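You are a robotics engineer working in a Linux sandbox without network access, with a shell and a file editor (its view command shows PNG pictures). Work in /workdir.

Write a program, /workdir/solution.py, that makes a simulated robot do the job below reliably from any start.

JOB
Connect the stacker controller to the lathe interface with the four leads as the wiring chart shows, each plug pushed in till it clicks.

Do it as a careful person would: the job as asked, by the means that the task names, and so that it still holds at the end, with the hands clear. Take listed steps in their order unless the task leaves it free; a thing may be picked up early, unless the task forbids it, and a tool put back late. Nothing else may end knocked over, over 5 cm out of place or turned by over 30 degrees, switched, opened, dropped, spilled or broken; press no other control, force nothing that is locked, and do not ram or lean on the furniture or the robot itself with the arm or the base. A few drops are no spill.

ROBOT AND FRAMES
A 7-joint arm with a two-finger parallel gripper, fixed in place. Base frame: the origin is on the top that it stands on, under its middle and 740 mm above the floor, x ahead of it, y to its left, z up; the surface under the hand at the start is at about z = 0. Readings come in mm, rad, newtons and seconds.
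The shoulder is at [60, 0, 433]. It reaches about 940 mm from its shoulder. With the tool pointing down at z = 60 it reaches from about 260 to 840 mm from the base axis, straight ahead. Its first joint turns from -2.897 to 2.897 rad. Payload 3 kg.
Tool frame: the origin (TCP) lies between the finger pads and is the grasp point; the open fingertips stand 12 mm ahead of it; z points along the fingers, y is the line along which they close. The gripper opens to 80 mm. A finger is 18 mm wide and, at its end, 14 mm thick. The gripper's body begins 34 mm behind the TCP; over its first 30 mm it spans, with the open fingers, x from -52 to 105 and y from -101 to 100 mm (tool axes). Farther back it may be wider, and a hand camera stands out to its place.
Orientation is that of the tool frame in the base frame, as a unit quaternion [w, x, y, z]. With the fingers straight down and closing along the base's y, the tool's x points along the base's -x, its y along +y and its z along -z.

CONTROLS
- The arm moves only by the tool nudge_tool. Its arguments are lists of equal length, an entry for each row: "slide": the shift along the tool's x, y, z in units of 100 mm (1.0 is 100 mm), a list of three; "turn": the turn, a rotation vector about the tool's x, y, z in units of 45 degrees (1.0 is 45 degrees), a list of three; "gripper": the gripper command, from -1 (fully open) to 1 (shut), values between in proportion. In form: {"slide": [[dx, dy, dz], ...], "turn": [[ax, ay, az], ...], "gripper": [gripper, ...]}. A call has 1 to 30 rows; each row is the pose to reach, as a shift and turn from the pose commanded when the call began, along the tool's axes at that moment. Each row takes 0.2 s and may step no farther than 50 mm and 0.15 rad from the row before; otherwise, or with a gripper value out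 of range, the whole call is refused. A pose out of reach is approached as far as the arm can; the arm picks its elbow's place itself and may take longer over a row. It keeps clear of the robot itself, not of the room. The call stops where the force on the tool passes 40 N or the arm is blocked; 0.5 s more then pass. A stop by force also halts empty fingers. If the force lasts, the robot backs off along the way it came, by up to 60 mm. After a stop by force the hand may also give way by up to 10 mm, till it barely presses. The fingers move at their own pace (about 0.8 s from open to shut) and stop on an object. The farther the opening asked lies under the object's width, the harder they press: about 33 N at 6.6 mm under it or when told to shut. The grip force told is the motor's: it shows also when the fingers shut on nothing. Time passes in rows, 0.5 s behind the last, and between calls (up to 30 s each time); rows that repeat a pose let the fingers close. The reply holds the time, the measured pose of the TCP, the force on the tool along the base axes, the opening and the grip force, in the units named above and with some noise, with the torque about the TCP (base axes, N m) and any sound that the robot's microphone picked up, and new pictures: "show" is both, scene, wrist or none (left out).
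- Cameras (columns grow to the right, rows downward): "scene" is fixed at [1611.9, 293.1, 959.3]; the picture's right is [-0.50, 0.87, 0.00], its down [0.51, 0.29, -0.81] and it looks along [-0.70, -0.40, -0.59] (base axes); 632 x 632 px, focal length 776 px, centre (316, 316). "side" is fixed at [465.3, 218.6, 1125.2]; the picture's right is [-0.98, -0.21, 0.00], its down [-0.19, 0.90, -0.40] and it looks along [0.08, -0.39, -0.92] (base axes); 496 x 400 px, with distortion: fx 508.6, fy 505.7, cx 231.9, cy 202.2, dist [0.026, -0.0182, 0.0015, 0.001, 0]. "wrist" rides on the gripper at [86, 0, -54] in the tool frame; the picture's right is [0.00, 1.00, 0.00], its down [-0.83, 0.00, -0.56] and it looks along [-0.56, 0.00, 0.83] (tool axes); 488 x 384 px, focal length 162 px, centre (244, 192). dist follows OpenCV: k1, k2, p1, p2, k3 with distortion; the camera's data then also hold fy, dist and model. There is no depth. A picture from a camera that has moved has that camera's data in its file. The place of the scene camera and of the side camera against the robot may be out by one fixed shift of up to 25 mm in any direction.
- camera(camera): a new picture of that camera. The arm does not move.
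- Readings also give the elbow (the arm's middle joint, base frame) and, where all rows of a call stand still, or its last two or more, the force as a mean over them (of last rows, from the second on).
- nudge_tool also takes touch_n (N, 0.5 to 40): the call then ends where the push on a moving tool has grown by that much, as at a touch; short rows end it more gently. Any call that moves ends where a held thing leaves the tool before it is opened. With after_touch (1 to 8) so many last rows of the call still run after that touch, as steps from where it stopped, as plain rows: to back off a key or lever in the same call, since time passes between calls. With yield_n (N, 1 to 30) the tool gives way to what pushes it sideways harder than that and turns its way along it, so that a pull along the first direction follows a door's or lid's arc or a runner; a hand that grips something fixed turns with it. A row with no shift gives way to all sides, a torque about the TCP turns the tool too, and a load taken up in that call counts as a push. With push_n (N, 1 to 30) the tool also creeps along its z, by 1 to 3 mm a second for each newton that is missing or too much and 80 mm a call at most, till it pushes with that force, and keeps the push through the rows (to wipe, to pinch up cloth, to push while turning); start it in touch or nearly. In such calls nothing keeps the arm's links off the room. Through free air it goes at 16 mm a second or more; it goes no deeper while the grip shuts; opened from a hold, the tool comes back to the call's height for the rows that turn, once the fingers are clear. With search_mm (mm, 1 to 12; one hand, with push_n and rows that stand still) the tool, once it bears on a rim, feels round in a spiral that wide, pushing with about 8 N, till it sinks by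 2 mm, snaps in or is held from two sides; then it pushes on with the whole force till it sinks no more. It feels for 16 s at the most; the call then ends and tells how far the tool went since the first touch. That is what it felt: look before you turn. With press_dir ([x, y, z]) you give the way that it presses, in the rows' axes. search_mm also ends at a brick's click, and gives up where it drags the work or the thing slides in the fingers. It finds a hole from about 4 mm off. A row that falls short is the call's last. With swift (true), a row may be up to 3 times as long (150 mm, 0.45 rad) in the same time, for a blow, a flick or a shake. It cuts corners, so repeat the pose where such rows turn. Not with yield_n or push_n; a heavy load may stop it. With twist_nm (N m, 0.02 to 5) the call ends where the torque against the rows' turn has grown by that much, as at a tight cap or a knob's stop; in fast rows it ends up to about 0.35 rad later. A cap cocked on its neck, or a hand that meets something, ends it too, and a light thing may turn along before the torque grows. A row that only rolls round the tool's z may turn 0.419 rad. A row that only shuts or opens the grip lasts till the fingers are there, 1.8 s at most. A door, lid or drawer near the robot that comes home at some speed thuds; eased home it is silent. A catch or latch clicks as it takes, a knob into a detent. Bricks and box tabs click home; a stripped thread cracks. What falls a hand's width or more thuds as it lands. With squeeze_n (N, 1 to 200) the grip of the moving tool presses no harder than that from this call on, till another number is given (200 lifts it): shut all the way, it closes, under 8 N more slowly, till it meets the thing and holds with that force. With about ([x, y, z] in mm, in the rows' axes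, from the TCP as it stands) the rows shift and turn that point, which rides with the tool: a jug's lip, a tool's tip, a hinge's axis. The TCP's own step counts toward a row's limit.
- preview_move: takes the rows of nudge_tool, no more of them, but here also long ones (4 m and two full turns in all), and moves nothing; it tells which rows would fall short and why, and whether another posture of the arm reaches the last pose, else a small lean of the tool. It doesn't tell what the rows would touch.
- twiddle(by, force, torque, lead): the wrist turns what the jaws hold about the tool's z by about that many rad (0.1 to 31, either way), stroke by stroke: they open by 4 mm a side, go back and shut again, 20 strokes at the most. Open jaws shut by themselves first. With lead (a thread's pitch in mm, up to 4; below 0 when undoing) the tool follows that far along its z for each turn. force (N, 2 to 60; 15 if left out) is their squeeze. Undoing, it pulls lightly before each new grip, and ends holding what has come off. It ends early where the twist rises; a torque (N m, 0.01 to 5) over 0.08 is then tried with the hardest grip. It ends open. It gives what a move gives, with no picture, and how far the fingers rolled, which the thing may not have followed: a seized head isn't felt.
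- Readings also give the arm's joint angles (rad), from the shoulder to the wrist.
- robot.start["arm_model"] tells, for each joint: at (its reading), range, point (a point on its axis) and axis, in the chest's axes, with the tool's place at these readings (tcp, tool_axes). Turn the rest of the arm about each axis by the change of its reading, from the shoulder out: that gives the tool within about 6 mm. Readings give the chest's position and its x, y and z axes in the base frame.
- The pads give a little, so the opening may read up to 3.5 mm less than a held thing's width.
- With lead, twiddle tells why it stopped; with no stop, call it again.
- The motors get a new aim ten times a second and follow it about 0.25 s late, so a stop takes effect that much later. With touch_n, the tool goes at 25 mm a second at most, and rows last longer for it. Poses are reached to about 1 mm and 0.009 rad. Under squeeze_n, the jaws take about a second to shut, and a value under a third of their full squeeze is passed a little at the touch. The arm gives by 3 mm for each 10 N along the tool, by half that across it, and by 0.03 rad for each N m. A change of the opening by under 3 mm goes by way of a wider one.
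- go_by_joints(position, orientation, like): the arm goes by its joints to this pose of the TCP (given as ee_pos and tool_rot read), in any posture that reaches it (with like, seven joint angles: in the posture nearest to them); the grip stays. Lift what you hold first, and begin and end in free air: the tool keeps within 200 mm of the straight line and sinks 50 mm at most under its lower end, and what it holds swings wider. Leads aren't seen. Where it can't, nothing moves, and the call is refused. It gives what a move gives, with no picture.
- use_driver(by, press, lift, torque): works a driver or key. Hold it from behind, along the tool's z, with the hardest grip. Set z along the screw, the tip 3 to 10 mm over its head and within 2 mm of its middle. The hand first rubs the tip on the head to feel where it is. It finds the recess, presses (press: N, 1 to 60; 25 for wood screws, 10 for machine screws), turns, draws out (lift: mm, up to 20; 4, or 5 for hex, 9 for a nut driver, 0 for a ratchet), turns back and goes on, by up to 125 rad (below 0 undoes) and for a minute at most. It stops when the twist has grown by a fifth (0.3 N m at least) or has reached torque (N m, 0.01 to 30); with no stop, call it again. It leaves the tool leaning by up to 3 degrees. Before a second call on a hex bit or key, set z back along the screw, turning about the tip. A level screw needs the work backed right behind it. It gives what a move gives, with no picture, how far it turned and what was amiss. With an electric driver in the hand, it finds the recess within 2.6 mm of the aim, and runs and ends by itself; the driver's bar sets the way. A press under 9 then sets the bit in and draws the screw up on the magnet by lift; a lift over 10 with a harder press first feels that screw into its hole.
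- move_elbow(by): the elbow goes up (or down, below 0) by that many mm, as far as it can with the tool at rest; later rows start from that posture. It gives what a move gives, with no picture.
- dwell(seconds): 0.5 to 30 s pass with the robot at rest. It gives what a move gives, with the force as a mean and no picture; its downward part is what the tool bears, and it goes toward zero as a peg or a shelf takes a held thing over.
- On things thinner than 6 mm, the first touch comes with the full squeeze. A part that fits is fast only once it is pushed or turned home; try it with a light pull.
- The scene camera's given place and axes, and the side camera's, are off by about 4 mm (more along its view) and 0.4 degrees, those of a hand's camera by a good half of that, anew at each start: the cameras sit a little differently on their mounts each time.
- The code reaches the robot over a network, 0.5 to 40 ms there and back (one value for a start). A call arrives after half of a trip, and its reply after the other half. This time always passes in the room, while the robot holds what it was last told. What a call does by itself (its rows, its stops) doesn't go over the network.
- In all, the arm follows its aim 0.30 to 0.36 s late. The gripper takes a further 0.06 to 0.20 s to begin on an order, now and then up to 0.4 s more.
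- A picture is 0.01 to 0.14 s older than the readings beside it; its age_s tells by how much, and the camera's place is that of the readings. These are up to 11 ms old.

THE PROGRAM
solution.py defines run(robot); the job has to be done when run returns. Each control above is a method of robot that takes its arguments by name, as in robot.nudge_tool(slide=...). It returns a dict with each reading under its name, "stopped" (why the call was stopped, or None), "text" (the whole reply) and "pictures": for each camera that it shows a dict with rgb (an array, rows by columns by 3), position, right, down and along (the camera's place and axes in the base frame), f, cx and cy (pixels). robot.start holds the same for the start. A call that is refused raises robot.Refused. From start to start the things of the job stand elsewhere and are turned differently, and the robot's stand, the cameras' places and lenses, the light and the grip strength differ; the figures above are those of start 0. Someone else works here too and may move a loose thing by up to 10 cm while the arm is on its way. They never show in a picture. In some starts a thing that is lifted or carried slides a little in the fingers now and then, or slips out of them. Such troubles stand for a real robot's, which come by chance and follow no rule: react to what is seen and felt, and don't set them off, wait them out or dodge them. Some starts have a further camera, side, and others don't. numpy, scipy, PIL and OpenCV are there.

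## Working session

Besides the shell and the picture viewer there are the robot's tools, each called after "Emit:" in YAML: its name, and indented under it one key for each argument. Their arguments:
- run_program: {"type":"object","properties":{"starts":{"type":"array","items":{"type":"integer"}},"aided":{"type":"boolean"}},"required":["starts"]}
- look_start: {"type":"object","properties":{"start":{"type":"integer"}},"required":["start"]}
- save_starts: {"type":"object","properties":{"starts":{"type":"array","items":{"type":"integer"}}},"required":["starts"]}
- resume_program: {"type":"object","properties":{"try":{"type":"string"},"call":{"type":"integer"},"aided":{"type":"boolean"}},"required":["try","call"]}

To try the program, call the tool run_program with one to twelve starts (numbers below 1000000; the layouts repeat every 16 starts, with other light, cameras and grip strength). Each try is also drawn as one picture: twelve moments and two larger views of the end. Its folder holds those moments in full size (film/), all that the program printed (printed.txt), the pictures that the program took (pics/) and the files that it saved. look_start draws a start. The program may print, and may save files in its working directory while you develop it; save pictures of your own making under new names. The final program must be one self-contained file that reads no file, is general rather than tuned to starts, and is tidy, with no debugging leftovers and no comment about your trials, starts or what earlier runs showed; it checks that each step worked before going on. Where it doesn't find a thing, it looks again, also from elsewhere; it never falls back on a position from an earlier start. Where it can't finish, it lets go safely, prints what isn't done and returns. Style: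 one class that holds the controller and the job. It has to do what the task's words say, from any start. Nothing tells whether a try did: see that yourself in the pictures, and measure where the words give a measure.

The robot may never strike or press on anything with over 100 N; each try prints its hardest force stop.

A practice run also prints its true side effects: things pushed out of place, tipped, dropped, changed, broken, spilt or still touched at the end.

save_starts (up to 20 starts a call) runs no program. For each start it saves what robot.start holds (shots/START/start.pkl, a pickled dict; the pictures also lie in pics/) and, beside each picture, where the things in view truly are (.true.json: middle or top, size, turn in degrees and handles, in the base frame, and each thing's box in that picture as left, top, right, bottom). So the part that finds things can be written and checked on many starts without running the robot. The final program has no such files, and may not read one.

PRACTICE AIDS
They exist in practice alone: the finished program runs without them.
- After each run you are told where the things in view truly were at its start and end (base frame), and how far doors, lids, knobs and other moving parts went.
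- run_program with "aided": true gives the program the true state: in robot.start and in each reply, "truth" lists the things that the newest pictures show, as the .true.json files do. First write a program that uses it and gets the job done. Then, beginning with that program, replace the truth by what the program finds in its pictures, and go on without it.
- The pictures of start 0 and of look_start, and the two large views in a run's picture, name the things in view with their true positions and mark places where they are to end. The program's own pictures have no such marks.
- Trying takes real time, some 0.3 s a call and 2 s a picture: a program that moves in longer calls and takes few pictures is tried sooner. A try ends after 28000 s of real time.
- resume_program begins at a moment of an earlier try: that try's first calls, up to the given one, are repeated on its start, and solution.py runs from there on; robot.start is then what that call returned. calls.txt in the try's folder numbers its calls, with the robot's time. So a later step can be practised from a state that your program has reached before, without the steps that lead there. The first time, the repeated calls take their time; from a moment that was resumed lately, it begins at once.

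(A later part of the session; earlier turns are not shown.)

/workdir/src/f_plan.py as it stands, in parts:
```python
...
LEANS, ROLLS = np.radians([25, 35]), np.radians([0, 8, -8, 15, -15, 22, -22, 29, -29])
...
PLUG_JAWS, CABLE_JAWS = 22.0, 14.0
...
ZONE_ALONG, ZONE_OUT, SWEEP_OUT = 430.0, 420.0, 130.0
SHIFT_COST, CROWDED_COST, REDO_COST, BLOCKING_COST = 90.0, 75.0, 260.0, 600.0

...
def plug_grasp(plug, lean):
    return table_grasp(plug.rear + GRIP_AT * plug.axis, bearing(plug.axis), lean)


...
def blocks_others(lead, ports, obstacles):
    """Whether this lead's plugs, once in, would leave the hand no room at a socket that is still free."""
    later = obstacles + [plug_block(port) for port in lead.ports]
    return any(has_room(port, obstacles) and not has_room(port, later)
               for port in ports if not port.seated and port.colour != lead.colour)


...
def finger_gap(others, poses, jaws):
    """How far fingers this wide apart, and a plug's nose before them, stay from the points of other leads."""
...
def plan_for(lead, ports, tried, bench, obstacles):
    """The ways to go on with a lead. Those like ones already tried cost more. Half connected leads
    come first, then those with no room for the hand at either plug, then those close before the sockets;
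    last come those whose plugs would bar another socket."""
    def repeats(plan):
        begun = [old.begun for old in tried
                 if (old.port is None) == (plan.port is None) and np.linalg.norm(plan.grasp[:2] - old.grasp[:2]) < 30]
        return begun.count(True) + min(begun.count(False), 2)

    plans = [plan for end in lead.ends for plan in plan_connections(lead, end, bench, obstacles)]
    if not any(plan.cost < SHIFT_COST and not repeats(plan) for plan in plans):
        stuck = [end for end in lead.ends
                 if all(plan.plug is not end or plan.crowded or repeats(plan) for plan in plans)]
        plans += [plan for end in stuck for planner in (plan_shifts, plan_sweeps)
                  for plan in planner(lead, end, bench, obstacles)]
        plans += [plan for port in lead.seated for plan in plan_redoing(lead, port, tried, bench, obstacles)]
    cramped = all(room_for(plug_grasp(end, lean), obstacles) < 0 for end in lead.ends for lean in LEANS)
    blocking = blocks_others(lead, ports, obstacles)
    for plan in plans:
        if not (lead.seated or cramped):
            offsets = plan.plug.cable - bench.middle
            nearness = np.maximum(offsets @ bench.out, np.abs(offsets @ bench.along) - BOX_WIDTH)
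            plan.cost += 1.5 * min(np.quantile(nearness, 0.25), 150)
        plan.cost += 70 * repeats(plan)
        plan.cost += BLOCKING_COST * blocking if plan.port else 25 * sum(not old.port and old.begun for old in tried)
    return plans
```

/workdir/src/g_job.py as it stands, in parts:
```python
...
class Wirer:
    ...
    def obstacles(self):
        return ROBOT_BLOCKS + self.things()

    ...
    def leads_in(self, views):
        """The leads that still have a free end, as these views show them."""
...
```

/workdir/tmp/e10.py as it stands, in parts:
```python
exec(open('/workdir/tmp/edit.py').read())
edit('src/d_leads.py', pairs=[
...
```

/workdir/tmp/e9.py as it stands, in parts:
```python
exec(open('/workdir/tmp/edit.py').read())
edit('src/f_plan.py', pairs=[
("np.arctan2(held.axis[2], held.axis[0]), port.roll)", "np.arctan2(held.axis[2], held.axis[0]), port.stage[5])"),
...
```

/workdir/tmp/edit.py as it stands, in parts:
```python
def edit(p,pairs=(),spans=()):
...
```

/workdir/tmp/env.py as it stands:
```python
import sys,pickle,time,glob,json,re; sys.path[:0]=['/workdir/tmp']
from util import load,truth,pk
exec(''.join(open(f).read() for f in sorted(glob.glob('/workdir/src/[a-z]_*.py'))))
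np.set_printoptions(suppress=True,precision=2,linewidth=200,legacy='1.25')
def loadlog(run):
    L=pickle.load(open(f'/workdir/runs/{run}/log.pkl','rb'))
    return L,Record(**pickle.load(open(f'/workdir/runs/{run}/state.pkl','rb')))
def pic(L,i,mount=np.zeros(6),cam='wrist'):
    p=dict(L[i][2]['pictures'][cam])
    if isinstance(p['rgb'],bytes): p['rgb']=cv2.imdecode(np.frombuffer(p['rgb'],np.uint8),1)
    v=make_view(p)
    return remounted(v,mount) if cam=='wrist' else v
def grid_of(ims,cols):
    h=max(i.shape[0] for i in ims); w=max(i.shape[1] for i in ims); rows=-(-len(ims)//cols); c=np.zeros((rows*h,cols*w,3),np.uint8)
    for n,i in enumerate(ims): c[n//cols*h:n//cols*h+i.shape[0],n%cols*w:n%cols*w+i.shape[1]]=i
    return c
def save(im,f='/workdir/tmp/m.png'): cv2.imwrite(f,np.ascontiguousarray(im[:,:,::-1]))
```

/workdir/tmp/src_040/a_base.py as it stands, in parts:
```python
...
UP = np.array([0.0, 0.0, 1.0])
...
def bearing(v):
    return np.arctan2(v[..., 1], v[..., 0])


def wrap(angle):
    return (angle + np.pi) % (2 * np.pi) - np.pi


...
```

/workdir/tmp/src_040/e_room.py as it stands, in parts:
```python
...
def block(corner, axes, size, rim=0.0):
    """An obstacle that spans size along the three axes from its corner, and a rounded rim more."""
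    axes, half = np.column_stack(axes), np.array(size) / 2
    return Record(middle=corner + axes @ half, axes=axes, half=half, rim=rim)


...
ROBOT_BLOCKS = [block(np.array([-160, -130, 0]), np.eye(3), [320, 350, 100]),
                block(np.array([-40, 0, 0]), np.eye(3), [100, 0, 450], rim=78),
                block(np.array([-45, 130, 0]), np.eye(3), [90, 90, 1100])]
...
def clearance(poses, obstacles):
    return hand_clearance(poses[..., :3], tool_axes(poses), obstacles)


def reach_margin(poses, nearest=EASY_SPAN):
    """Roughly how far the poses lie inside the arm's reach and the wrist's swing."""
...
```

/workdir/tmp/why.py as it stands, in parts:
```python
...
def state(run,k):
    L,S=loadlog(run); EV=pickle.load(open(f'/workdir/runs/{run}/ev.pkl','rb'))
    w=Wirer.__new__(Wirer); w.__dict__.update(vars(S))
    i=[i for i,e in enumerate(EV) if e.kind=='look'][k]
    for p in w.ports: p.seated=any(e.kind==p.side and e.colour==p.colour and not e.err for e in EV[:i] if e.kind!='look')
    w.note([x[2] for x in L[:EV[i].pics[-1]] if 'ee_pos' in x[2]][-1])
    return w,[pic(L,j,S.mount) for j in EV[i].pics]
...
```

Emit:
run_program:
  starts: [15,13,14,3,7,11]

```text
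start 15: the program ran to its end; ended at 794 s after 313 calls; force stops 0; side effects: none; picture: runs/043_start15/film.png
truly, at the start (base frame, mm): yellow lead middle [470.0, 103.0, 3.0]; yellow plug middle [682.0, 294.0, 7.0], turned -48.0 degrees; yellow plug middle [257.0, -86.0, 7.0], turned -47.0 degrees; blue lead middle [505.0, 281.0, 6.0]; blue plug middle [729.0, 452.0, 7.0], turned 121.0 degrees; blue plug middle [261.0, 145.0, 7.0], turned -78.0 degrees; red lead middle [575.0, 216.0, 3.0]; red plug middle [788.0, 405.0, 7.0], turned -47.0 degrees; red plug middle [362.0, 27.0, 7.0], turned -45.0 degrees; green lead middle [397.0, 238.0, 3.0]; green plug middle [599.0, 437.0, 7.0], turned -49.0 degrees; green plug middle [186.0, 50.0, 7.0], turned -58.0 degrees
truly, at the end (base frame, mm): yellow lead middle [470.0, 103.0, 3.0]; yellow plug middle [682.0, 294.0, 7.0], turned -47.0 degrees; yellow plug middle [257.0, -86.0, 7.0], turned -47.0 degrees; blue lead middle [419.0, 182.0, 27.0]; blue plug middle [632.0, 230.0, 50.0], turned 46.0 degrees; blue plug middle [371.0, -31.0, 50.0], turned 44.0 degrees; red lead middle [419.0, 196.0, 23.0]; red plug middle [597.0, 195.0, 50.0], turned 167.0 degrees; red plug middle [477.0, 75.0, 50.0], turned 69.0 degrees; green lead middle [384.0, 181.0, 25.0]; green plug middle [562.0, 160.0, 49.0], turned -62.0 degrees; green plug middle [406.0, 4.0, 50.0], turned 79.0 degrees
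red stacker roll 0; red lathe roll 0; short push red lathe clicked False; Trying again: the red plug jammed in its socket.
red lathe roll 0; blue stacker roll 0; blue lathe roll 22; green stacker roll 0; short push green stacker clicked False; Trying again: the green plug jammed in its socket.
green lathe roll 0; green stacker roll 0; Trying again: none of the free plugs can be got hold of.
Trying again: none of the free plugs can be got hold of.
Trying again: none of the free plugs can be got hold of.
Trying again: none of the free plugs can be got hold of.
Trying again: none of the free plugs can be got hold of.
Trying again: none of the free plugs can be got hold of.
Trying again: none of the free plugs can be got hold of.
Trying again: none of the free plugs can be got hold of.
Trying again: none of the free plugs can be got hold of.
Trying again: none of the free plugs can be got hold of.
Trying again: none of the free plugs can be got hold of.
Trying again: none of the free plugs can be got hold of.
Trying again: none of the free plugs can be got hold of.
Trying again: none of the free plugs can be got hold of.
Trying again: none of the free plugs can be got hold of.
Trying again: none of the free plugs can be got hold of.
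Trying again: none of the free plugs can be got hold of.
Trying again: none of the free plugs can be got hold of.
Trying again: none of the free plugs can be got hold of.
Trying again: none of the free plugs can be got hold of.
Trying again: none of the free plugs can be got hold of.
Not done: the yellow lead at the stacker, the yellow lead at the lathe.
steps 30
real 714 calls 313

start 13: the program ran to its end; ended at 995 s after 355 calls; force stops 0; side effects: none; picture: runs/043_start13/film.png
truly, at the start (base frame, mm): yellow lead middle [367.0, -250.0, 3.0]; yellow plug middle [648.0, -206.0, 7.0], turned -80.0 degrees; yellow plug middle [85.0, -293.0, 7.0], turned -80.0 degrees; blue lead middle [552.0, -188.0, 3.0]; blue plug middle [832.0, -149.0, 7.0], turned -84.0 degrees; blue plug middle [274.0, -236.0, 7.0], turned -84.0 degrees; red lead middle [534.0, -283.0, 3.0]; red plug middle [815.0, -244.0, 7.0], turned -81.0 degrees; red plug middle [252.0, -322.0, 7.0], turned -81.0 degrees; green lead middle [520.0, -184.0, 4.0]; green plug middle [804.0, -200.0, 7.0], turned -91.0 degrees; green plug middle [238.0, -173.0, 7.0], turned -89.0 degrees
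truly, at the end (base frame, mm): yellow lead middle [500.0, -204.0, 28.0]; yellow plug middle [660.0, -334.0, 50.0], turned 5.0 degrees; yellow plug middle [340.0, -335.0, 50.0], turned 124.0 degrees; blue lead middle [426.0, -220.0, 23.0]; blue plug middle [610.0, -335.0, 50.0], turned -14.0 degrees; blue plug middle [240.0, -334.0, 50.0], turned 3.0 degrees; red lead middle [454.0, -197.0, 20.0]; red plug middle [560.0, -335.0, 50.0], turned -53.0 degrees; red plug middle [390.0, -335.0, 50.0], turned 55.0 degrees; green lead middle [410.0, -194.0, 22.0]; green plug middle [510.0, -335.0, 50.0], turned -30.0 degrees; green plug middle [290.0, -335.0, 50.0], turned 25.0 degrees
red stacker roll 0; red lathe roll 0; short push red lathe clicked False; Trying again: the red plug jammed in its socket.
red lathe roll 0; green lathe roll 0; green stacker roll 0; blue stacker roll 0; short push blue stacker clicked False; Trying again: the blue plug jammed in its socket.
blue lathe roll 22; blue stacker roll 0; yellow stacker roll 0; Trying again: the fingers landed on something.
yellow lathe roll 0; All four leads are connected as the chart shows.
steps 15
real 941 calls 355

start 14: the program ran to its end; ended at 1166 s after 345 calls; force stops 0; side effects: none; picture: runs/043_start14/film.png
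truly, at the start (base frame, mm): yellow lead middle [543.0, 201.0, 4.0]; yellow plug middle [696.0, 441.0, 7.0], turned -35.0 degrees; yellow plug middle [397.0, -42.0, 7.0], turned -35.0 degrees; blue lead middle [400.0, 271.0, 3.0]; blue plug middle [599.0, 475.0, 7.0], turned -43.0 degrees; blue plug middle [201.0, 68.0, 7.0], turned -43.0 degrees; red lead middle [523.0, 197.0, 3.0]; red plug middle [728.0, 390.0, 7.0], turned -44.0 degrees; red plug middle [343.0, -21.0, 7.0], turned -34.0 degrees; green lead middle [419.0, 127.0, 3.0]; green plug middle [606.0, 342.0, 7.0], turned -39.0 degrees; green plug middle [234.0, -88.0, 7.0], turned -40.0 degrees
truly, at the end (base frame, mm): yellow lead middle [500.0, 208.0, 22.0]; yellow plug middle [703.0, 230.0, 50.0], turned -41.0 degrees; yellow plug middle [477.0, 4.0, 50.0], turned 178.0 degrees; blue lead middle [456.0, 147.0, 25.0]; blue plug middle [668.0, 195.0, 50.0], turned -98.0 degrees; blue plug middle [406.0, -67.0, 50.0], turned 46.0 degrees; red lead middle [475.0, 205.0, 20.0]; red plug middle [633.0, 160.0, 50.0], turned 43.0 degrees; red plug middle [512.0, 39.0, 50.0], turned -163.0 degrees; green lead middle [425.0, 148.0, 22.0]; green plug middle [597.0, 124.0, 50.0], turned 21.0 degrees; green plug middle [442.0, -31.0, 50.0], turned 78.0 degrees
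blue stacker roll 0; blue lathe roll 22; short push blue lathe clicked False; Trying again: the blue plug jammed in its socket.
blue lathe roll 22; yellow stacker roll 0; Trying again: the fingers landed on something.
yellow lathe roll 0; red stacker roll 0; short push red stacker clicked False; Trying again: the red plug jammed in its socket.
red lathe roll 0; red stacker roll 0; green stacker roll 0; green lathe roll 0; pressed green stacker gap 2.2 click False; All four leads are connected as the chart shows.
steps 14
real 1105 calls 345

start 3: the program ran to its end; ended at 1172 s after 414 calls; force stops 0; side effects: none; picture: runs/043_start3/film.png
truly, at the start (base frame, mm): yellow lead middle [455.0, -315.0, 3.0]; yellow plug middle [739.0, -304.0, 7.0], turned -87.0 degrees; yellow plug middle [171.0, -326.0, 7.0], turned -86.0 degrees; blue lead middle [515.0, -64.0, 3.0]; blue plug middle [799.0, -54.0, 7.0], turned -87.0 degrees; blue plug middle [230.0, -74.0, 7.0], turned -87.0 degrees; red lead middle [322.0, -304.0, 3.0]; red plug middle [606.0, -292.0, 7.0], turned -87.0 degrees; red plug middle [37.0, -316.0, 7.0], turned -86.0 degrees; green lead middle [449.0, -153.0, 3.0]; green plug middle [732.0, -122.0, 7.0], turned -82.0 degrees; green plug middle [166.0, -185.0, 7.0], turned -83.0 degrees
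truly, at the end (base frame, mm): yellow lead middle [440.0, -208.0, 28.0]; yellow plug middle [610.0, -335.0, 50.0], turned 80.0 degrees; yellow plug middle [290.0, -334.0, 51.0], turned -1.0 degrees; blue lead middle [384.0, -219.0, 26.0]; blue plug middle [560.0, -335.0, 50.0], turned -120.0 degrees; blue plug middle [190.0, -335.0, 50.0], turned 1.0 degrees; red lead middle [388.0, -206.0, 22.0]; red plug middle [510.0, -335.0, 50.0], turned -24.0 degrees; red plug middle [339.0, -334.0, 50.0], turned 150.0 degrees; green lead middle [379.0, -203.0, 21.0]; green plug middle [460.0, -335.0, 50.0], turned -76.0 degrees; green plug middle [240.0, -335.0, 50.0], turned 180.0 degrees
red stacker roll 0; red lathe roll 0; short push red lathe clicked False; Trying again: the red plug jammed in its socket.
red lathe roll 0; blue stacker roll 0; blue lathe roll 22; yellow stacker roll 0; short push yellow stacker clicked False; Trying again: the yellow plug jammed in its socket.
green stacker roll 0; Trying again: the yellow plug is not where it was seen.
green lathe roll 0; yellow lathe roll 0; Trying again: the fingers landed on something.
Trying again: the fingers landed on something.
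Trying again: the fingers landed on something.
Trying again: the fingers landed on something.
yellow stacker roll 0; All four leads are connected as the chart shows.
steps 22
real 1080 calls 414

start 7: the program ran to its end; ended at 950 s after 355 calls; force stops 0; side effects: none; picture: runs/043_start7/film.png
truly, at the start (base frame, mm): yellow lead middle [444.0, -225.0, 3.0]; yellow plug middle [729.0, -221.0, 7.0], turned -88.0 degrees; yellow plug middle [160.0, -228.0, 7.0], turned -88.0 degrees; blue lead middle [525.0, 11.0, 3.0]; blue plug middle [805.0, -37.0, 7.0], turned -99.0 degrees; blue plug middle [244.0, 59.0, 7.0], turned -99.0 degrees; red lead middle [508.0, -106.0, 3.0]; red plug middle [792.0, -120.0, 7.0], turned -92.0 degrees; red plug middle [224.0, -91.0, 7.0], turned -92.0 degrees; green lead middle [336.0, -144.0, 3.0]; green plug middle [621.0, -133.0, 7.0], turned -86.0 degrees; green plug middle [52.0, -156.0, 7.0], turned -87.0 degrees
truly, at the end (base frame, mm): yellow lead middle [441.0, -104.0, 32.0]; yellow plug middle [610.0, -235.0, 50.0], turned -180.0 degrees; yellow plug middle [290.0, -235.0, 50.0], turned 180.0 degrees; blue lead middle [379.0, -116.0, 26.0]; blue plug middle [560.0, -235.0, 50.0], turned -130.0 degrees; blue plug middle [191.0, -234.0, 50.0], turned -3.0 degrees; red lead middle [389.0, -105.0, 24.0]; red plug middle [510.0, -235.0, 50.0], turned -23.0 degrees; red plug middle [340.0, -235.0, 50.0], turned 86.0 degrees; green lead middle [339.0, -93.0, 34.0]; green plug middle [460.0, -235.0, 50.0], turned -64.0 degrees; green plug middle [240.0, -235.0, 50.0], turned 0.0 degrees
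red lathe roll 0; red stacker roll 0; short push red stacker clicked False; pressed red stacker gap 6.1 click True; blue stacker roll 0; blue lathe roll 22; yellow stacker roll 0; short push yellow stacker clicked False; Trying again: the yellow plug jammed in its socket.
Trying again: the yellow plug is not where it was seen.
green stacker roll 0; green lathe roll 0; yellow lathe roll 0; yellow stacker roll 0; All four leads are connected as the chart shows.
steps 13
real 828 calls 355

start 11: the program ran to its end; ended at 804 s after 291 calls; force stops 0; side effects: none; picture: runs/043_start11/film.png
truly, at the start (base frame, mm): yellow lead middle [566.0, -119.0, 3.0]; yellow plug middle [846.0, -73.0, 7.0], turned -82.0 degrees; yellow plug middle [283.0, -156.0, 7.0], turned -80.0 degrees; blue lead middle [606.0, -35.0, 5.0]; blue plug middle [885.0, -28.0, 7.0], turned 101.0 degrees; blue plug middle [347.0, 56.0, 7.0], turned -127.0 degrees; red lead middle [507.0, -96.0, 4.0]; red plug middle [788.0, -122.0, 7.0], turned -94.0 degrees; red plug middle [224.0, -71.0, 7.0], turned -96.0 degrees; green lead middle [573.0, 30.0, 3.0]; green plug middle [853.0, 81.0, 7.0], turned -76.0 degrees; green plug middle [295.0, -31.0, 7.0], turned -78.0 degrees
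truly, at the end (base frame, mm): yellow lead middle [593.0, -56.0, 23.0]; yellow plug middle [760.0, -184.0, 50.0], turned -180.0 degrees; yellow plug middle [440.0, -184.0, 51.0], turned 180.0 degrees; blue lead middle [522.0, -69.0, 28.0]; blue plug middle [710.0, -184.0, 50.0], turned 0.0 degrees; blue plug middle [340.0, -184.0, 50.0], turned 0.0 degrees; red lead middle [548.0, -43.0, 26.0]; red plug middle [660.0, -184.0, 49.0], turned 180.0 degrees; red plug middle [490.0, -184.0, 50.0], turned -179.0 degrees; green lead middle [522.0, -46.0, 24.0]; green plug middle [610.0, -184.0, 50.0], turned -90.0 degrees; green plug middle [390.0, -184.0, 50.0], turned 180.0 degrees
red lathe roll 0; red stacker roll 0; short push red stacker clicked False; pressed red stacker gap 5.8 click True; blue lathe roll 22; blue stacker roll 0; yellow stacker roll 0; short push yellow stacker clicked False; Trying again: the yellow plug jammed in its socket.
green stacker roll 0; green lathe roll 0; yellow stacker roll 0; yellow lathe roll 0; All four leads are connected as the chart shows.
steps 11
real 763 calls 291
```

```bash
cd /workdir; grep -n "@ PLAN\|! plan" runs/043_start15/log.txt | head -40; cat tmp/why.py; cat tmp/maps.py
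```

```text
36:@ PLAN 1 red stacker cost 179 [786.2 402.   16.  397.5  35.    0. ] top 440
77:@ PLAN 3 red lathe cost 98 [372.4 235.2  15.7 285.   25.    0. ] top 119
115:! plan the red plug jammed in its socket
137:@ PLAN 5 red shift cost 100 [353.2 290.6  13.  288.    0.    0. ] top 78
156:@ PLAN 7 red lathe cost 7 [370.8 276.2  15.7 292.5  25.    0. ] top 119
195:@ PLAN 9 blue stacker cost 232 [731.  454.3  15.7 397.5  25.    0. ] top 260
238:@ PLAN 11 blue lathe cost 96 [337.1 208.4  15.7 277.5  25.    0. ] top 118
279:@ PLAN 13 green stacker cost 268 [598.1 437.3  15.7 397.5  25.    0. ] top 440
308:! plan the green plug jammed in its socket
339:@ PLAN 15 green lathe cost 236 [267.6 317.2  15.7 292.5  25.    0. ] top 110
376:@ PLAN 17 green stacker cost 10 [603.7 434.6  15.7 390.   25.    0. ] top 119
exec(open('/workdir/tmp/env.py').read())
# why.py run look_index : replays the planning of one step
def state(run,k):
    L,S=loadlog(run); EV=pickle.load(open(f'/workdir/runs/{run}/ev.pkl','rb'))
    w=Wirer.__new__(Wirer); w.__dict__.update(vars(S))
    i=[i for i,e in enumerate(EV) if e.kind=='look'][k]
    for p in w.ports: p.seated=any(e.kind==p.side and e.colour==p.colour and not e.err for e in EV[:i] if e.kind!='look')
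    w.note([x[2] for x in L[:EV[i].pics[-1]] if 'ee_pos' in x[2]][-1])
    return w,[pic(L,j,S.mount) for j in EV[i].pics]
if __name__=='__main__':
    w,views=state(sys.argv[1],int(sys.argv[2])); b=w.bench; obs=w.obstacles()
    uv=lambda p:(round((p[:3]-b.middle)@b.along),round((p[:3]-b.middle)@b.out))
    for l in w.leads_in(views):
        print(l.colour,[(uv(e.rear),round(np.degrees(wrap(bearing(e.axis)-bearing(b.along)))),e.seen,len(e.cable),[round(float(f)) for g in [plug_grasp(e,x) for x in LEANS] for f in (clearance(g,obs),reach_margin(g),finger_gap(l.others,g,PLUG_JAWS))]) for e in l.ends])
        for p in sorted(plan_for(l,w.ports,[],b,obs),key=lambda p:p.cost)[:int(sys.argv[3]) if len(sys.argv)>3 else 4]:
            above=shifted(p.grasp,up=40); q=best_posture(w.arm,through(above,[above,p.grasp,*p.stops],40),w.things())
            print('   ','C' if p.port else 'S' if p.jaws else 'W',round(p.cost),uv(p.grasp),'lean',round(np.degrees(p.grasp[4])),'->',uv(p.stops[min(2,len(p.stops)-1)]),'roll',round(np.degrees(p.stops[-1,5])),round(p.stops[:,2].max()),None if q is None else q.round(1))
exec(open('/workdir/tmp/env.py').read())
# maps.py run[:a:b] ...   one ortho map per look, with the plan that followed
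ims=[]
COL=dict(zip(COLOURS,((255,120,120),(255,255,0),(0,255,0),(120,200,255))))
for arg in sys.argv[1:]:
    run,*r=arg.split(':'); L,S=loadlog(run); EV=pickle.load(open(f'/workdir/runs/{run}/ev.pkl','rb'))
    w=Wirer.__new__(Wirer); w.__dict__.update(vars(S)); w.ports=[]; obs=w.obstacles()
    b=S.bench; n=np.cross(UP,b.along); step=2.8
    grid=plane_grid(b.middle+230*b.out+5*UP-20*b.along,b.along,-n,980,540,step)
    px=lambda q:(int(((np.r_[q[:2],0]-grid[0,0])@b.along)/step),int(((np.r_[q[:2],0]-grid[0,0])@-n)/step))
    looks=[i for i,e in enumerate(EV) if e.kind=='look']
    for k,i in list(enumerate(looks))[slice(*map(int,r)) if r else slice(None)]:
        e=EV[i]; V=[pic(L,j,S.mount) for j in e.pics[:2]]; d=[np.linalg.norm(grid-v.place,axis=2) for v in V]
        im=np.where((d[0]<d[1])[...,None],sample(V[0],V[0].rgb,grid),sample(V[1],V[1].rgb,grid)).copy()
        m=distance_to(grid,obs)<0; im[m]=im[m]//2
        for c,rear,axis,seen in e.ends: cv2.circle(im,px(rear+62*axis),2,COL[c] if seen else (255,0,255),-1)
        t=''
        if i+1<len(EV) and EV[i+1].kind!='look':
            p=EV[i+1]; pts=[px(q) for q in [p.grasp,*p.stops]]
            cv2.polylines(im,[np.array(pts)],False,(255,255,255),1); cv2.circle(im,pts[0],5,(255,255,255),1)
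            if p.pred: cv2.arrowedLine(im,px(p.pred.rear[0]),px(p.pred.rear[0]+53*p.pred.axis[0]),(255,255,255),1,tipLength=.3)
            t=f'{p.colour} {p.kind} c{p.cost:.0f} z{p.stops[:,2].max():.0f}'
            cv2.putText(im,p.err[:50],(3,26),0,.4,(255,150,255),1)
        cv2.putText(im,f'{run.split("start")[1]}.{k} #{e.pics[0]} {t}',(3,12),0,.42,(255,255,0),1); ims.append(im)
save(grid_of(ims,4))
```

View /workdir/runs/043_start15/film.png

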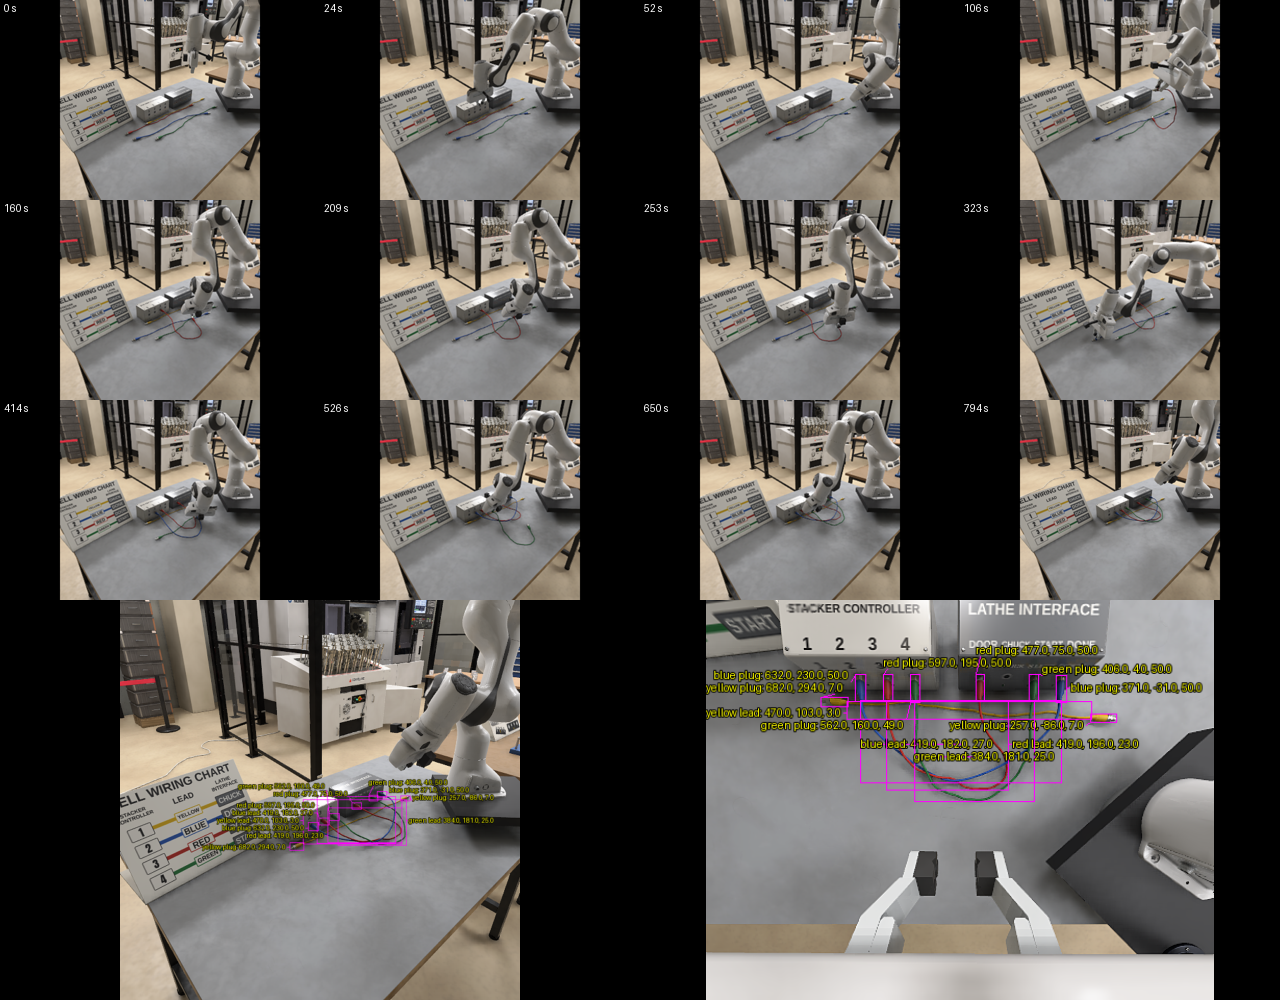

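```bash
cd /workdir; cat > tmp/why_p.py <<'E'
exec(open('/workdir/tmp/why.py').read().split("if __name__")[0])
for plate in (0,1):
    w,views=state(sys.argv[1],int(sys.argv[2])); b=w.bench
    if plate: ROBOT_BLOCKS.append(block(b.middle - 290 * b.along + 70 * b.out, [-b.along, b.out, UP], [250, 250, 100]))
    obs=w.obstacles(); print('plate',plate)
    uv=lambda p:(round((p[:3]-b.middle)@b.along),round((p[:3]-b.middle)@b.out))
    for l in w.leads_in(views):
        print(l.colour,blocks_others(l,w.ports,obs),[(uv(e.rear),round(np.degrees(wrap(bearing(e.axis)-bearing(b.along)))),e.seen,len(e.cable),[round(float(f)) for g in [plug_grasp(e,x) for x in LEANS] for f in (clearance(g,obs),reach_margin(g),finger_gap(l.others,g,PLUG_JAWS))]) for e in l.ends])
        for p in sorted(plan_for(l,w.ports,[],b,obs),key=lambda p:p.cost)[:4]:
            print('   ','C' if p.port else 'S' if p.jaws else 'W',round(p.cost),uv(p.grasp),'lean',round(np.degrees(p.grasp[4])),'->',uv(p.stops[min(2,len(p.stops)-1)]))
E
python3 tmp/why_p.py 043_start15 0; python3 tmp/why_p.py 043_start15 12
```

```text
plate 0
red False [((-148, 64), -180, True, 27, [-37, 143, -2, -37, 175, -2]), ((370, 31), -7, True, 27, [25, -8, 39, 15, 2, 39])]
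    C 179 (389, 28) lean 35 -> (213, 440)
    C 206 (389, 28) lean 35 -> (60, 410)
    C 206 (389, 28) lean 35 -> (131, 405)
    C 210 (389, 28) lean 35 -> (284, 435)
yellow False [((-302, 58), -180, True, 27, [2, 55, 58, -10, 78, 58]), ((214, 26), 0, True, 27, [-39, 29, -2, -42, 29, -2])]
    S 148 (-321, 58) lean 0 -> (-374, 5)
    S 158 (-262, 56) lean 0 -> (-123, 114)
    S 160 (-321, 58) lean 0 -> (-374, 5)
    S 166 (-262, 56) lean 25 -> (-123, 114)
green False [((260, 189), -7, True, 27, [88, 103, 24, 88, 103, 24]), ((-259, 197), 165, True, 27, [-30, 28, 58, -23, 57, 58])]
    C 268 (279, 186) lean 25 -> (217, 467)
    C 270 (279, 186) lean 25 -> (441, 400)
    C 271 (279, 186) lean 25 -> (258, 345)
    C 272 (279, 186) lean 25 -> (386, 401)
blue False [((363, 109), -15, True, 27, [46, 16, 36, 39, 25, 36]), ((-141, 204), 150, True, 27, [35, 107, -2, 51, 141, -2])]
    C 236 (381, 105) lean 25 -> (278, 424)
    C 237 (381, 105) lean 25 -> (332, 414)
    C 239 (381, 105) lean 25 -> (237, 98)
    C 240 (381, 105) lean 25 -> (207, 438)
plate 1
red False [((-148, 64), -180, True, 27, [-37, 143, -2, -37, 175, -2]), ((370, 31), -7, True, 27, [25, -8, 39, 15, 2, 39])]
    C 179 (389, 28) lean 35 -> (213, 440)
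    C 206 (389, 28) lean 35 -> (60, 410)
    C 206 (389, 28) lean 35 -> (131, 405)
    C 210 (389, 28) lean 35 -> (284, 435)
yellow True [((-302, 58), -180, True, 27, [-40, 55, 58, -37, 78, 58]), ((214, 26), 0, True, 27, [-39, 29, -2, -42, 29, -2])]
    W 239 (-44, 33) lean -24 -> (-44, 130)
    W 308 (-182, 38) lean -24 -> (-182, 130)
    W 312 (-142, 40) lean -24 -> (-142, 130)
    W 314 (-122, 42) lean -24 -> (-122, 130)
green False [((260, 189), -7, True, 27, [88, 103, 24, 88, 103, 24]), ((-259, 197), 165, True, 27, [-30, 28, 58, -23, 57, 58])]
    C 268 (279, 186) lean 25 -> (217, 467)
    C 270 (279, 186) lean 25 -> (441, 400)
    C 271 (279, 186) lean 25 -> (258, 345)
    C 272 (279, 186) lean 25 -> (386, 401)
blue False [((363, 109), -15, True, 27, [46, 16, 36, 39, 25, 36]), ((-141, 204), 150, True, 27, [35, 107, -2, 51, 141, -2])]
    C 236 (381, 105) lean 25 -> (278, 424)
    C 237 (381, 105) lean 25 -> (332, 414)
    C 239 (381, 105) lean 25 -> (237, 98)
    C 240 (381, 105) lean 25 -> (207, 438)
plate 0
yellow False [((-302, 58), -180, True, 27, [2, 55, 58, -10, 78, 58]), ((214, 26), 0, True, 27, [-39, 29, 58, -42, 29, 58])]
    S 148 (-321, 58) lean 0 -> (-374, 5)
    S 160 (-321, 58) lean 0 -> (-374, 5)
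    S 197 (-262, 56) lean 25 -> (-340, -21)
plate 1
yellow False [((-302, 58), -180, True, 27, [-40, 55, 58, -37, 78, 58]), ((214, 26), 0, True, 27, [-39, 29, 58, -42, 29, 58])]
```

```bash
cd /workdir; python3 - <<'E'
exec(open('/workdir/tmp/edit.py').read())
edit('src/f_plan.py', pairs=[("plan.cost += 1.5 * min(np.quantile(nearness, 0.25), 150)","plan.cost += UNHURRIED_COST + 1.5 * min(np.quantile(nearness, 0.25), 150)"),
("SHIFT_COST, CROWDED_COST, REDO_COST, BLOCKING_COST = 90.0, 75.0, 260.0, 600.0","SHIFT_COST, CROWDED_COST, UNHURRIED_COST, REDO_COST, BLOCKING_COST = 90.0, 75.0, 100.0, 260.0, 600.0")])
E
python3 tmp/why_p.py 043_start15 0 | tail -20; tmp/build.sh main_plate; for s in 78 94; do ls -d runs/*_start$s; done; grep -h "truly, at the start" runs/*_start78/*.txt runs/*_start94/*.txt 2>/dev/null | cut -c1-400
```

```text
red False [((-148, 64), -180, True, 27, [-37, 143, -2, -37, 175, -2]), ((370, 31), -7, True, 27, [25, -8, 39, 15, 2, 39])]
    C 279 (389, 28) lean 35 -> (213, 440)
    C 306 (389, 28) lean 35 -> (60, 410)
    C 306 (389, 28) lean 35 -> (131, 405)
    C 310 (389, 28) lean 35 -> (284, 435)
yellow True [((-302, 58), -180, True, 27, [-40, 55, 58, -37, 78, 58]), ((214, 26), 0, True, 27, [-39, 29, -2, -42, 29, -2])]
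    W 239 (-44, 33) lean -24 -> (-44, 130)
    W 308 (-182, 38) lean -24 -> (-182, 130)
    W 312 (-142, 40) lean -24 -> (-142, 130)
    W 314 (-122, 42) lean -24 -> (-122, 130)
green False [((260, 189), -7, True, 27, [88, 103, 24, 88, 103, 24]), ((-259, 197), 165, True, 27, [-30, 28, 58, -23, 57, 58])]
    C 368 (279, 186) lean 25 -> (217, 467)
    C 370 (279, 186) lean 25 -> (441, 400)
    C 371 (279, 186) lean 25 -> (258, 345)
    C 372 (279, 186) lean 25 -> (386, 401)
blue False [((363, 109), -15, True, 27, [46, 16, 36, 39, 25, 36]), ((-141, 204), 150, True, 27, [35, 107, -2, 51, 141, -2])]
    C 336 (381, 105) lean 25 -> (278, 424)
    C 337 (381, 105) lean 25 -> (332, 414)
    C 339 (381, 105) lean 25 -> (237, 98)
    C 340 (381, 105) lean 25 -> (207, 438)
built
runs/038_start78
runs/039_start94
```

Emit:
run_program:
  starts: [15,31,47,63,78,9]

```text
start 15: the program ran to its end; ended at 710 s after 284 calls; force stops 0; side effects: none; picture: runs/044_start15/film.png
truly, at the start (base frame, mm): yellow lead middle [470.0, 103.0, 3.0]; yellow plug middle [682.0, 294.0, 7.0], turned -48.0 degrees; yellow plug middle [257.0, -86.0, 7.0], turned -47.0 degrees; blue lead middle [505.0, 281.0, 6.0]; blue plug middle [729.0, 452.0, 7.0], turned 121.0 degrees; blue plug middle [261.0, 145.0, 7.0], turned -78.0 degrees; red lead middle [575.0, 216.0, 3.0]; red plug middle [788.0, 405.0, 7.0], turned -47.0 degrees; red plug middle [362.0, 27.0, 7.0], turned -45.0 degrees; green lead middle [397.0, 238.0, 3.0]; green plug middle [599.0, 437.0, 7.0], turned -49.0 degrees; green plug middle [186.0, 50.0, 7.0], turned -58.0 degrees
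truly, at the end (base frame, mm): yellow lead middle [470.0, 103.0, 3.0]; yellow plug middle [682.0, 294.0, 7.0], turned -47.0 degrees; yellow plug middle [257.0, -86.0, 7.0], turned -47.0 degrees; blue lead middle [419.0, 183.0, 27.0]; blue plug middle [632.0, 230.0, 50.0], turned 47.0 degrees; blue plug middle [371.0, -31.0, 50.0], turned 44.0 degrees; red lead middle [418.0, 195.0, 23.0]; red plug middle [597.0, 195.0, 49.0], turned -55.0 degrees; red plug middle [476.0, 75.0, 49.0], turned -135.0 degrees; green lead middle [387.0, 183.0, 26.0]; green plug middle [561.0, 160.0, 51.0], turned -179.0 degrees; green plug middle [406.0, 4.0, 50.0], turned 104.0 degrees
Trying again: there is no room for the fingers at the yellow lead.
red stacker roll 0; red lathe roll 0; blue stacker roll 0; blue lathe roll 22; green stacker roll 0; green lathe roll 0; Trying again: none of the free plugs can be got hold of.
Trying again: none of the free plugs can be got hold of.
Trying again: none of the free plugs can be got hold of.
Trying again: none of the free plugs can be got hold of.
Trying again: none of the free plugs can be got hold of.
Trying again: none of the free plugs can be got hold of.
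Trying again: none of the free plugs can be got hold of.
Trying again: none of the free plugs can be got hold of.
Trying again: none of the free plugs can be got hold of.
Trying again: none of the free plugs can be got hold of.
Trying again: none of the free plugs can be got hold of.
Trying again: none of the free plugs can be got hold of.
Trying again: none of the free plugs can be got hold of.
Trying again: none of the free plugs can be got hold of.
Trying again: none of the free plugs can be got hold of.
Trying again: none of the free plugs can be got hold of.
Trying again: none of the free plugs can be got hold of.
Trying again: none of the free plugs can be got hold of.
Trying again: none of the free plugs can be got hold of.
Trying again: none of the free plugs can be got hold of.
Trying again: none of the free plugs can be got hold of.
Trying again: none of the free plugs can be got hold of.
Trying again: none of the free plugs can be got hold of.
Not done: the yellow lead at the stacker, the yellow lead at the lathe.
steps 30
real 615 calls 284

start 31: the program ran to its end; ended at 656 s after 284 calls; force stops 0; side effects: none; picture: runs/044_start31/film.png
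truly, at the start (base frame, mm): yellow lead middle [471.0, 103.0, 3.0]; yellow plug middle [682.0, 293.0, 7.0], turned -48.0 degrees; yellow plug middle [257.0, -86.0, 7.0], turned -47.0 degrees; blue lead middle [505.0, 281.0, 6.0]; blue plug middle [729.0, 452.0, 7.0], turned 121.0 degrees; blue plug middle [261.0, 145.0, 7.0], turned -78.0 degrees; red lead middle [575.0, 216.0, 3.0]; red plug middle [788.0, 405.0, 7.0], turned -48.0 degrees; red plug middle [362.0, 27.0, 7.0], turned -45.0 degrees; green lead middle [397.0, 238.0, 3.0]; green plug middle [599.0, 437.0, 7.0], turned -49.0 degrees; green plug middle [186.0, 50.0, 7.0], turned -58.0 degrees
truly, at the end (base frame, mm): yellow lead middle [471.0, 103.0, 3.0]; yellow plug middle [682.0, 293.0, 7.0], turned -47.0 degrees; yellow plug middle [257.0, -86.0, 7.0], turned -47.0 degrees; blue lead middle [421.0, 185.0, 27.0]; blue plug middle [632.0, 230.0, 50.0], turned 45.0 degrees; blue plug middle [371.0, -31.0, 50.0], turned 45.0 degrees; red lead middle [419.0, 197.0, 23.0]; red plug middle [597.0, 195.0, 50.0], turned -122.0 degrees; red plug middle [477.0, 75.0, 49.0], turned -135.0 degrees; green lead middle [388.0, 183.0, 25.0]; green plug middle [562.0, 159.0, 50.0], turned -130.0 degrees; green plug middle [406.0, 4.0, 50.0], turned 48.0 degrees
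red stacker roll 0; red lathe roll 0; blue stacker roll 0; blue lathe roll 22; green stacker roll 0; green lathe roll 0; Trying again: none of the free plugs can be got hold of.
Trying again: none of the free plugs can be got hold of.
Trying again: none of the free plugs can be got hold of.
Trying again: none of the free plugs can be got hold of.
Trying again: none of the free plugs can be got hold of.
Trying again: none of the free plugs can be got hold of.
Trying again: none of the free plugs can be got hold of.
Trying again: none of the free plugs can be got hold of.
Trying again: none of the free plugs can be got hold of.
Trying again: none of the free plugs can be got hold of.
Trying again: none of the free plugs can be got hold of.
Trying again: none of the free plugs can be got hold of.
Trying again: none of the free plugs can be got hold of.
Trying again: none of the free plugs can be got hold of.
Trying again: none of the free plugs can be got hold of.
Trying again: none of the free plugs can be got hold of.
Trying again: none of the free plugs can be got hold of.
Trying again: none of the free plugs can be got hold of.
Trying again: none of the free plugs can be got hold of.
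Trying again: none of the free plugs can be got hold of.
Trying again: none of the free plugs can be got hold of.
Trying again: none of the free plugs can be got hold of.
Trying again: none of the free plugs can be got hold of.
Not done: the yellow lead at the stacker, the yellow lead at the lathe.
steps 30
real 577 calls 284

start 47: the program ran to its end; ended at 635 s after 273 calls; force stops 0; side effects: none; picture: runs/044_start47/film.png
truly, at the start (base frame, mm): yellow lead middle [470.0, 103.0, 3.0]; yellow plug middle [682.0, 294.0, 7.0], turned -48.0 degrees; yellow plug middle [257.0, -86.0, 7.0], turned -47.0 degrees; blue lead middle [505.0, 281.0, 6.0]; blue plug middle [729.0, 452.0, 7.0], turned 121.0 degrees; blue plug middle [261.0, 145.0, 7.0], turned -78.0 degrees; red lead middle [575.0, 216.0, 3.0]; red plug middle [788.0, 405.0, 7.0], turned -47.0 degrees; red plug middle [362.0, 27.0, 7.0], turned -45.0 degrees; green lead middle [397.0, 238.0, 3.0]; green plug middle [599.0, 437.0, 7.0], turned -49.0 degrees; green plug middle [186.0, 50.0, 7.0], turned -58.0 degrees
truly, at the end (base frame, mm): yellow lead middle [470.0, 103.0, 3.0]; yellow plug middle [682.0, 294.0, 7.0], turned -47.0 degrees; yellow plug middle [257.0, -86.0, 7.0], turned -47.0 degrees; blue lead middle [428.0, 182.0, 21.0]; blue plug middle [632.0, 230.0, 49.0], turned 43.0 degrees; blue plug middle [371.0, -31.0, 50.0], turned 44.0 degrees; red lead middle [433.0, 238.0, 24.0]; red plug middle [597.0, 195.0, 50.0], turned -50.0 degrees; red plug middle [476.0, 75.0, 49.0], turned -134.0 degrees; green lead middle [387.0, 182.0, 24.0]; green plug middle [562.0, 160.0, 50.0], turned -99.0 degrees; green plug middle [406.0, 4.0, 50.0], turned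 -119.0 degrees
Trying again: there is no room for the fingers at the yellow lead.
red stacker roll 0; red lathe roll 0; blue stacker roll 0; blue lathe roll 29; green stacker roll 0; green lathe roll 0; Trying again: none of the free plugs can be got hold of.
Trying again: none of the free plugs can be got hold of.
Trying again: none of the free plugs can be got hold of.
Trying again: none of the free plugs can be got hold of.
Trying again: none of the free plugs can be got hold of.
Trying again: none of the free plugs can be got hold of.
Trying again: none of the free plugs can be got hold of.
Trying again: none of the free plugs can be got hold of.
Trying again: none of the free plugs can be got hold of.
Trying again: none of the free plugs can be got hold of.
Trying again: none of the free plugs can be got hold of.
Trying again: none of the free plugs can be got hold of.
Trying again: none of the free plugs can be got hold of.
Trying again: none of the free plugs can be got hold of.
Trying again: none of the free plugs can be got hold of.
Trying again: none of the free plugs can be got hold of.
Trying again: none of the free plugs can be got hold of.
Trying again: none of the free plugs can be got hold of.
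Trying again: none of the free plugs can be got hold of.
Trying again: none of the free plugs can be got hold of.
Trying again: none of the free plugs can be got hold of.
Trying again: none of the free plugs can be got hold of.
Trying again: none of the free plugs can be got hold of.
Trying again: none of the free plugs can be got hold of.
Trying again: none of the free plugs can be got hold of.
Not done: the yellow lead at the stacker, the yellow lead at the lathe.
steps 32
real 557 calls 273

start 63: the program ran to its end; ended at 679 s after 291 calls; force stops 0; side effects: none; picture: runs/044_start63/film.png
truly, at the start (base frame, mm): yellow lead middle [470.0, 103.0, 3.0]; yellow plug middle [682.0, 294.0, 7.0], turned -48.0 degrees; yellow plug middle [257.0, -86.0, 7.0], turned -47.0 degrees; blue lead middle [505.0, 281.0, 6.0]; blue plug middle [729.0, 452.0, 7.0], turned 121.0 degrees; blue plug middle [261.0, 145.0, 7.0], turned -78.0 degrees; red lead middle [575.0, 216.0, 3.0]; red plug middle [788.0, 405.0, 7.0], turned -47.0 degrees; red plug middle [362.0, 27.0, 7.0], turned -45.0 degrees; green lead middle [397.0, 238.0, 3.0]; green plug middle [599.0, 437.0, 7.0], turned -49.0 degrees; green plug middle [186.0, 50.0, 7.0], turned -58.0 degrees
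truly, at the end (base frame, mm): yellow lead middle [470.0, 103.0, 3.0]; yellow plug middle [682.0, 294.0, 7.0], turned -47.0 degrees; yellow plug middle [257.0, -86.0, 7.0], turned -47.0 degrees; blue lead middle [424.0, 184.0, 28.0]; blue plug middle [632.0, 230.0, 50.0], turned 45.0 degrees; blue plug middle [371.0, -31.0, 50.0], turned 44.0 degrees; red lead middle [430.0, 233.0, 21.0]; red plug middle [597.0, 195.0, 50.0], turned -101.0 degrees; red plug middle [477.0, 75.0, 49.0], turned -135.0 degrees; green lead middle [388.0, 184.0, 25.0]; green plug middle [562.0, 160.0, 50.0], turned 49.0 degrees; green plug middle [406.0, 4.0, 50.0], turned 6.0 degrees
red stacker roll 0; red lathe roll 0; blue stacker roll 0; blue lathe roll 22; green stacker roll 0; green lathe roll 0; Trying again: none of the free plugs can be got hold of.
Trying again: none of the free plugs can be got hold of.
Trying again: none of the free plugs can be got hold of.
Trying again: none of the free plugs can be got hold of.
Trying again: none of the free plugs can be got hold of.
Trying again: none of the free plugs can be got hold of.
Trying again: none of the free plugs can be got hold of.
Trying again: none of the free plugs can be got hold of.
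Trying again: none of the free plugs can be got hold of.
Trying again: none of the free plugs can be got hold of.
Trying again: none of the free plugs can be got hold of.
Trying again: none of the free plugs can be got hold of.
Trying again: none of the free plugs can be got hold of.
Trying again: none of the free plugs can be got hold of.
Trying again: none of the free plugs can be got hold of.
Trying again: none of the free plugs can be got hold of.
Trying again: none of the free plugs can be got hold of.
Trying again: none of the free plugs can be got hold of.
Trying again: none of the free plugs can be got hold of.
Trying again: none of the free plugs can be got hold of.
Trying again: none of the free plugs can be got hold of.
Trying again: none of the free plugs can be got hold of.
Trying again: none of the free plugs can be got hold of.
Not done: the yellow lead at the stacker, the yellow lead at the lathe.
steps 30
real 586 calls 291

start 78: the program ran to its end; ended at 812 s after 257 calls; force stops 0; side effects: none; picture: runs/044_start78/film.png
truly, at the start (base frame, mm): yellow lead middle [543.0, 201.0, 4.0]; yellow plug middle [696.0, 441.0, 7.0], turned -35.0 degrees; yellow plug middle [397.0, -42.0, 7.0], turned -35.0 degrees; blue lead middle [400.0, 271.0, 3.0]; blue plug middle [599.0, 475.0, 7.0], turned -43.0 degrees; blue plug middle [201.0, 68.0, 7.0], turned -43.0 degrees; red lead middle [523.0, 197.0, 3.0]; red plug middle [728.0, 390.0, 7.0], turned -44.0 degrees; red plug middle [343.0, -21.0, 7.0], turned -34.0 degrees; green lead middle [419.0, 127.0, 3.0]; green plug middle [606.0, 342.0, 7.0], turned -39.0 degrees; green plug middle [234.0, -88.0, 7.0], turned -40.0 degrees
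truly, at the end (base frame, mm): yellow lead middle [505.0, 213.0, 21.0]; yellow plug middle [703.0, 230.0, 50.0], turned -106.0 degrees; yellow plug middle [477.0, 4.0, 50.0], turned -136.0 degrees; blue lead middle [451.0, 131.0, 27.0]; blue plug middle [668.0, 195.0, 50.0], turned 11.0 degrees; blue plug middle [406.0, -67.0, 50.0], turned 46.0 degrees; red lead middle [481.0, 205.0, 28.0]; red plug middle [633.0, 160.0, 50.0], turned 179.0 degrees; red plug middle [512.0, 39.0, 50.0], turned -135.0 degrees; green lead middle [424.0, 147.0, 23.0]; green plug middle [597.0, 124.0, 50.0], turned 62.0 degrees; green plug middle [442.0, -31.0, 50.0], turned -64.0 degrees
blue stacker roll 0; blue lathe roll 22; yellow stacker roll 0; yellow lathe roll 0; red stacker roll 0; red lathe roll 0; green stacker roll 0; green lathe roll 0; All four leads are connected as the chart shows.
steps 11
real 785 calls 257

start 9: the program ran to its end; ended at 621 s after 210 calls; force stops 0; side effects: none; picture: runs/044_start9/film.png
truly, at the start (base frame, mm): yellow lead middle [470.0, -247.0, 4.0]; yellow plug middle [749.0, -295.0, 7.0], turned -91.0 degrees; yellow plug middle [191.0, -207.0, 7.0], turned -88.0 degrees; blue lead middle [492.0, -106.0, 3.0]; blue plug middle [776.0, -95.0, 7.0], turned -87.0 degrees; blue plug middle [207.0, -116.0, 7.0], turned -87.0 degrees; red lead middle [500.0, -201.0, 4.0]; red plug middle [782.0, -183.0, 7.0], turned -81.0 degrees; red plug middle [233.0, -152.0, 7.0], turned 179.0 degrees; green lead middle [371.0, -249.0, 5.0]; green plug middle [643.0, -176.0, 8.0], turned -155.0 degrees; green plug middle [89.0, -260.0, 7.0], turned -94.0 degrees
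truly, at the end (base frame, mm): yellow lead middle [452.0, -206.0, 23.0]; yellow plug middle [610.0, -335.0, 50.0], turned -180.0 degrees; yellow plug middle [290.0, -335.0, 50.0], turned -180.0 degrees; blue lead middle [385.0, -219.0, 24.0]; blue plug middle [560.0, -335.0, 50.0], turned -15.0 degrees; blue plug middle [190.0, -335.0, 50.0], turned 0.0 degrees; red lead middle [420.0, -206.0, 24.0]; red plug middle [510.0, -335.0, 50.0], turned -8.0 degrees; red plug middle [340.0, -335.0, 50.0], turned -180.0 degrees; green lead middle [310.0, -207.0, 37.0]; green plug middle [460.0, -335.0, 50.0], turned 0.0 degrees; green plug middle [240.0, -335.0, 50.0], turned 0.0 degrees
red stacker roll 0; red lathe roll 0; blue stacker roll 0; blue lathe roll 22; yellow lathe roll 0; yellow stacker roll 0; green stacker roll 0; green lathe roll 0; All four leads are connected as the chart shows.
steps 9
real 619 calls 210
```

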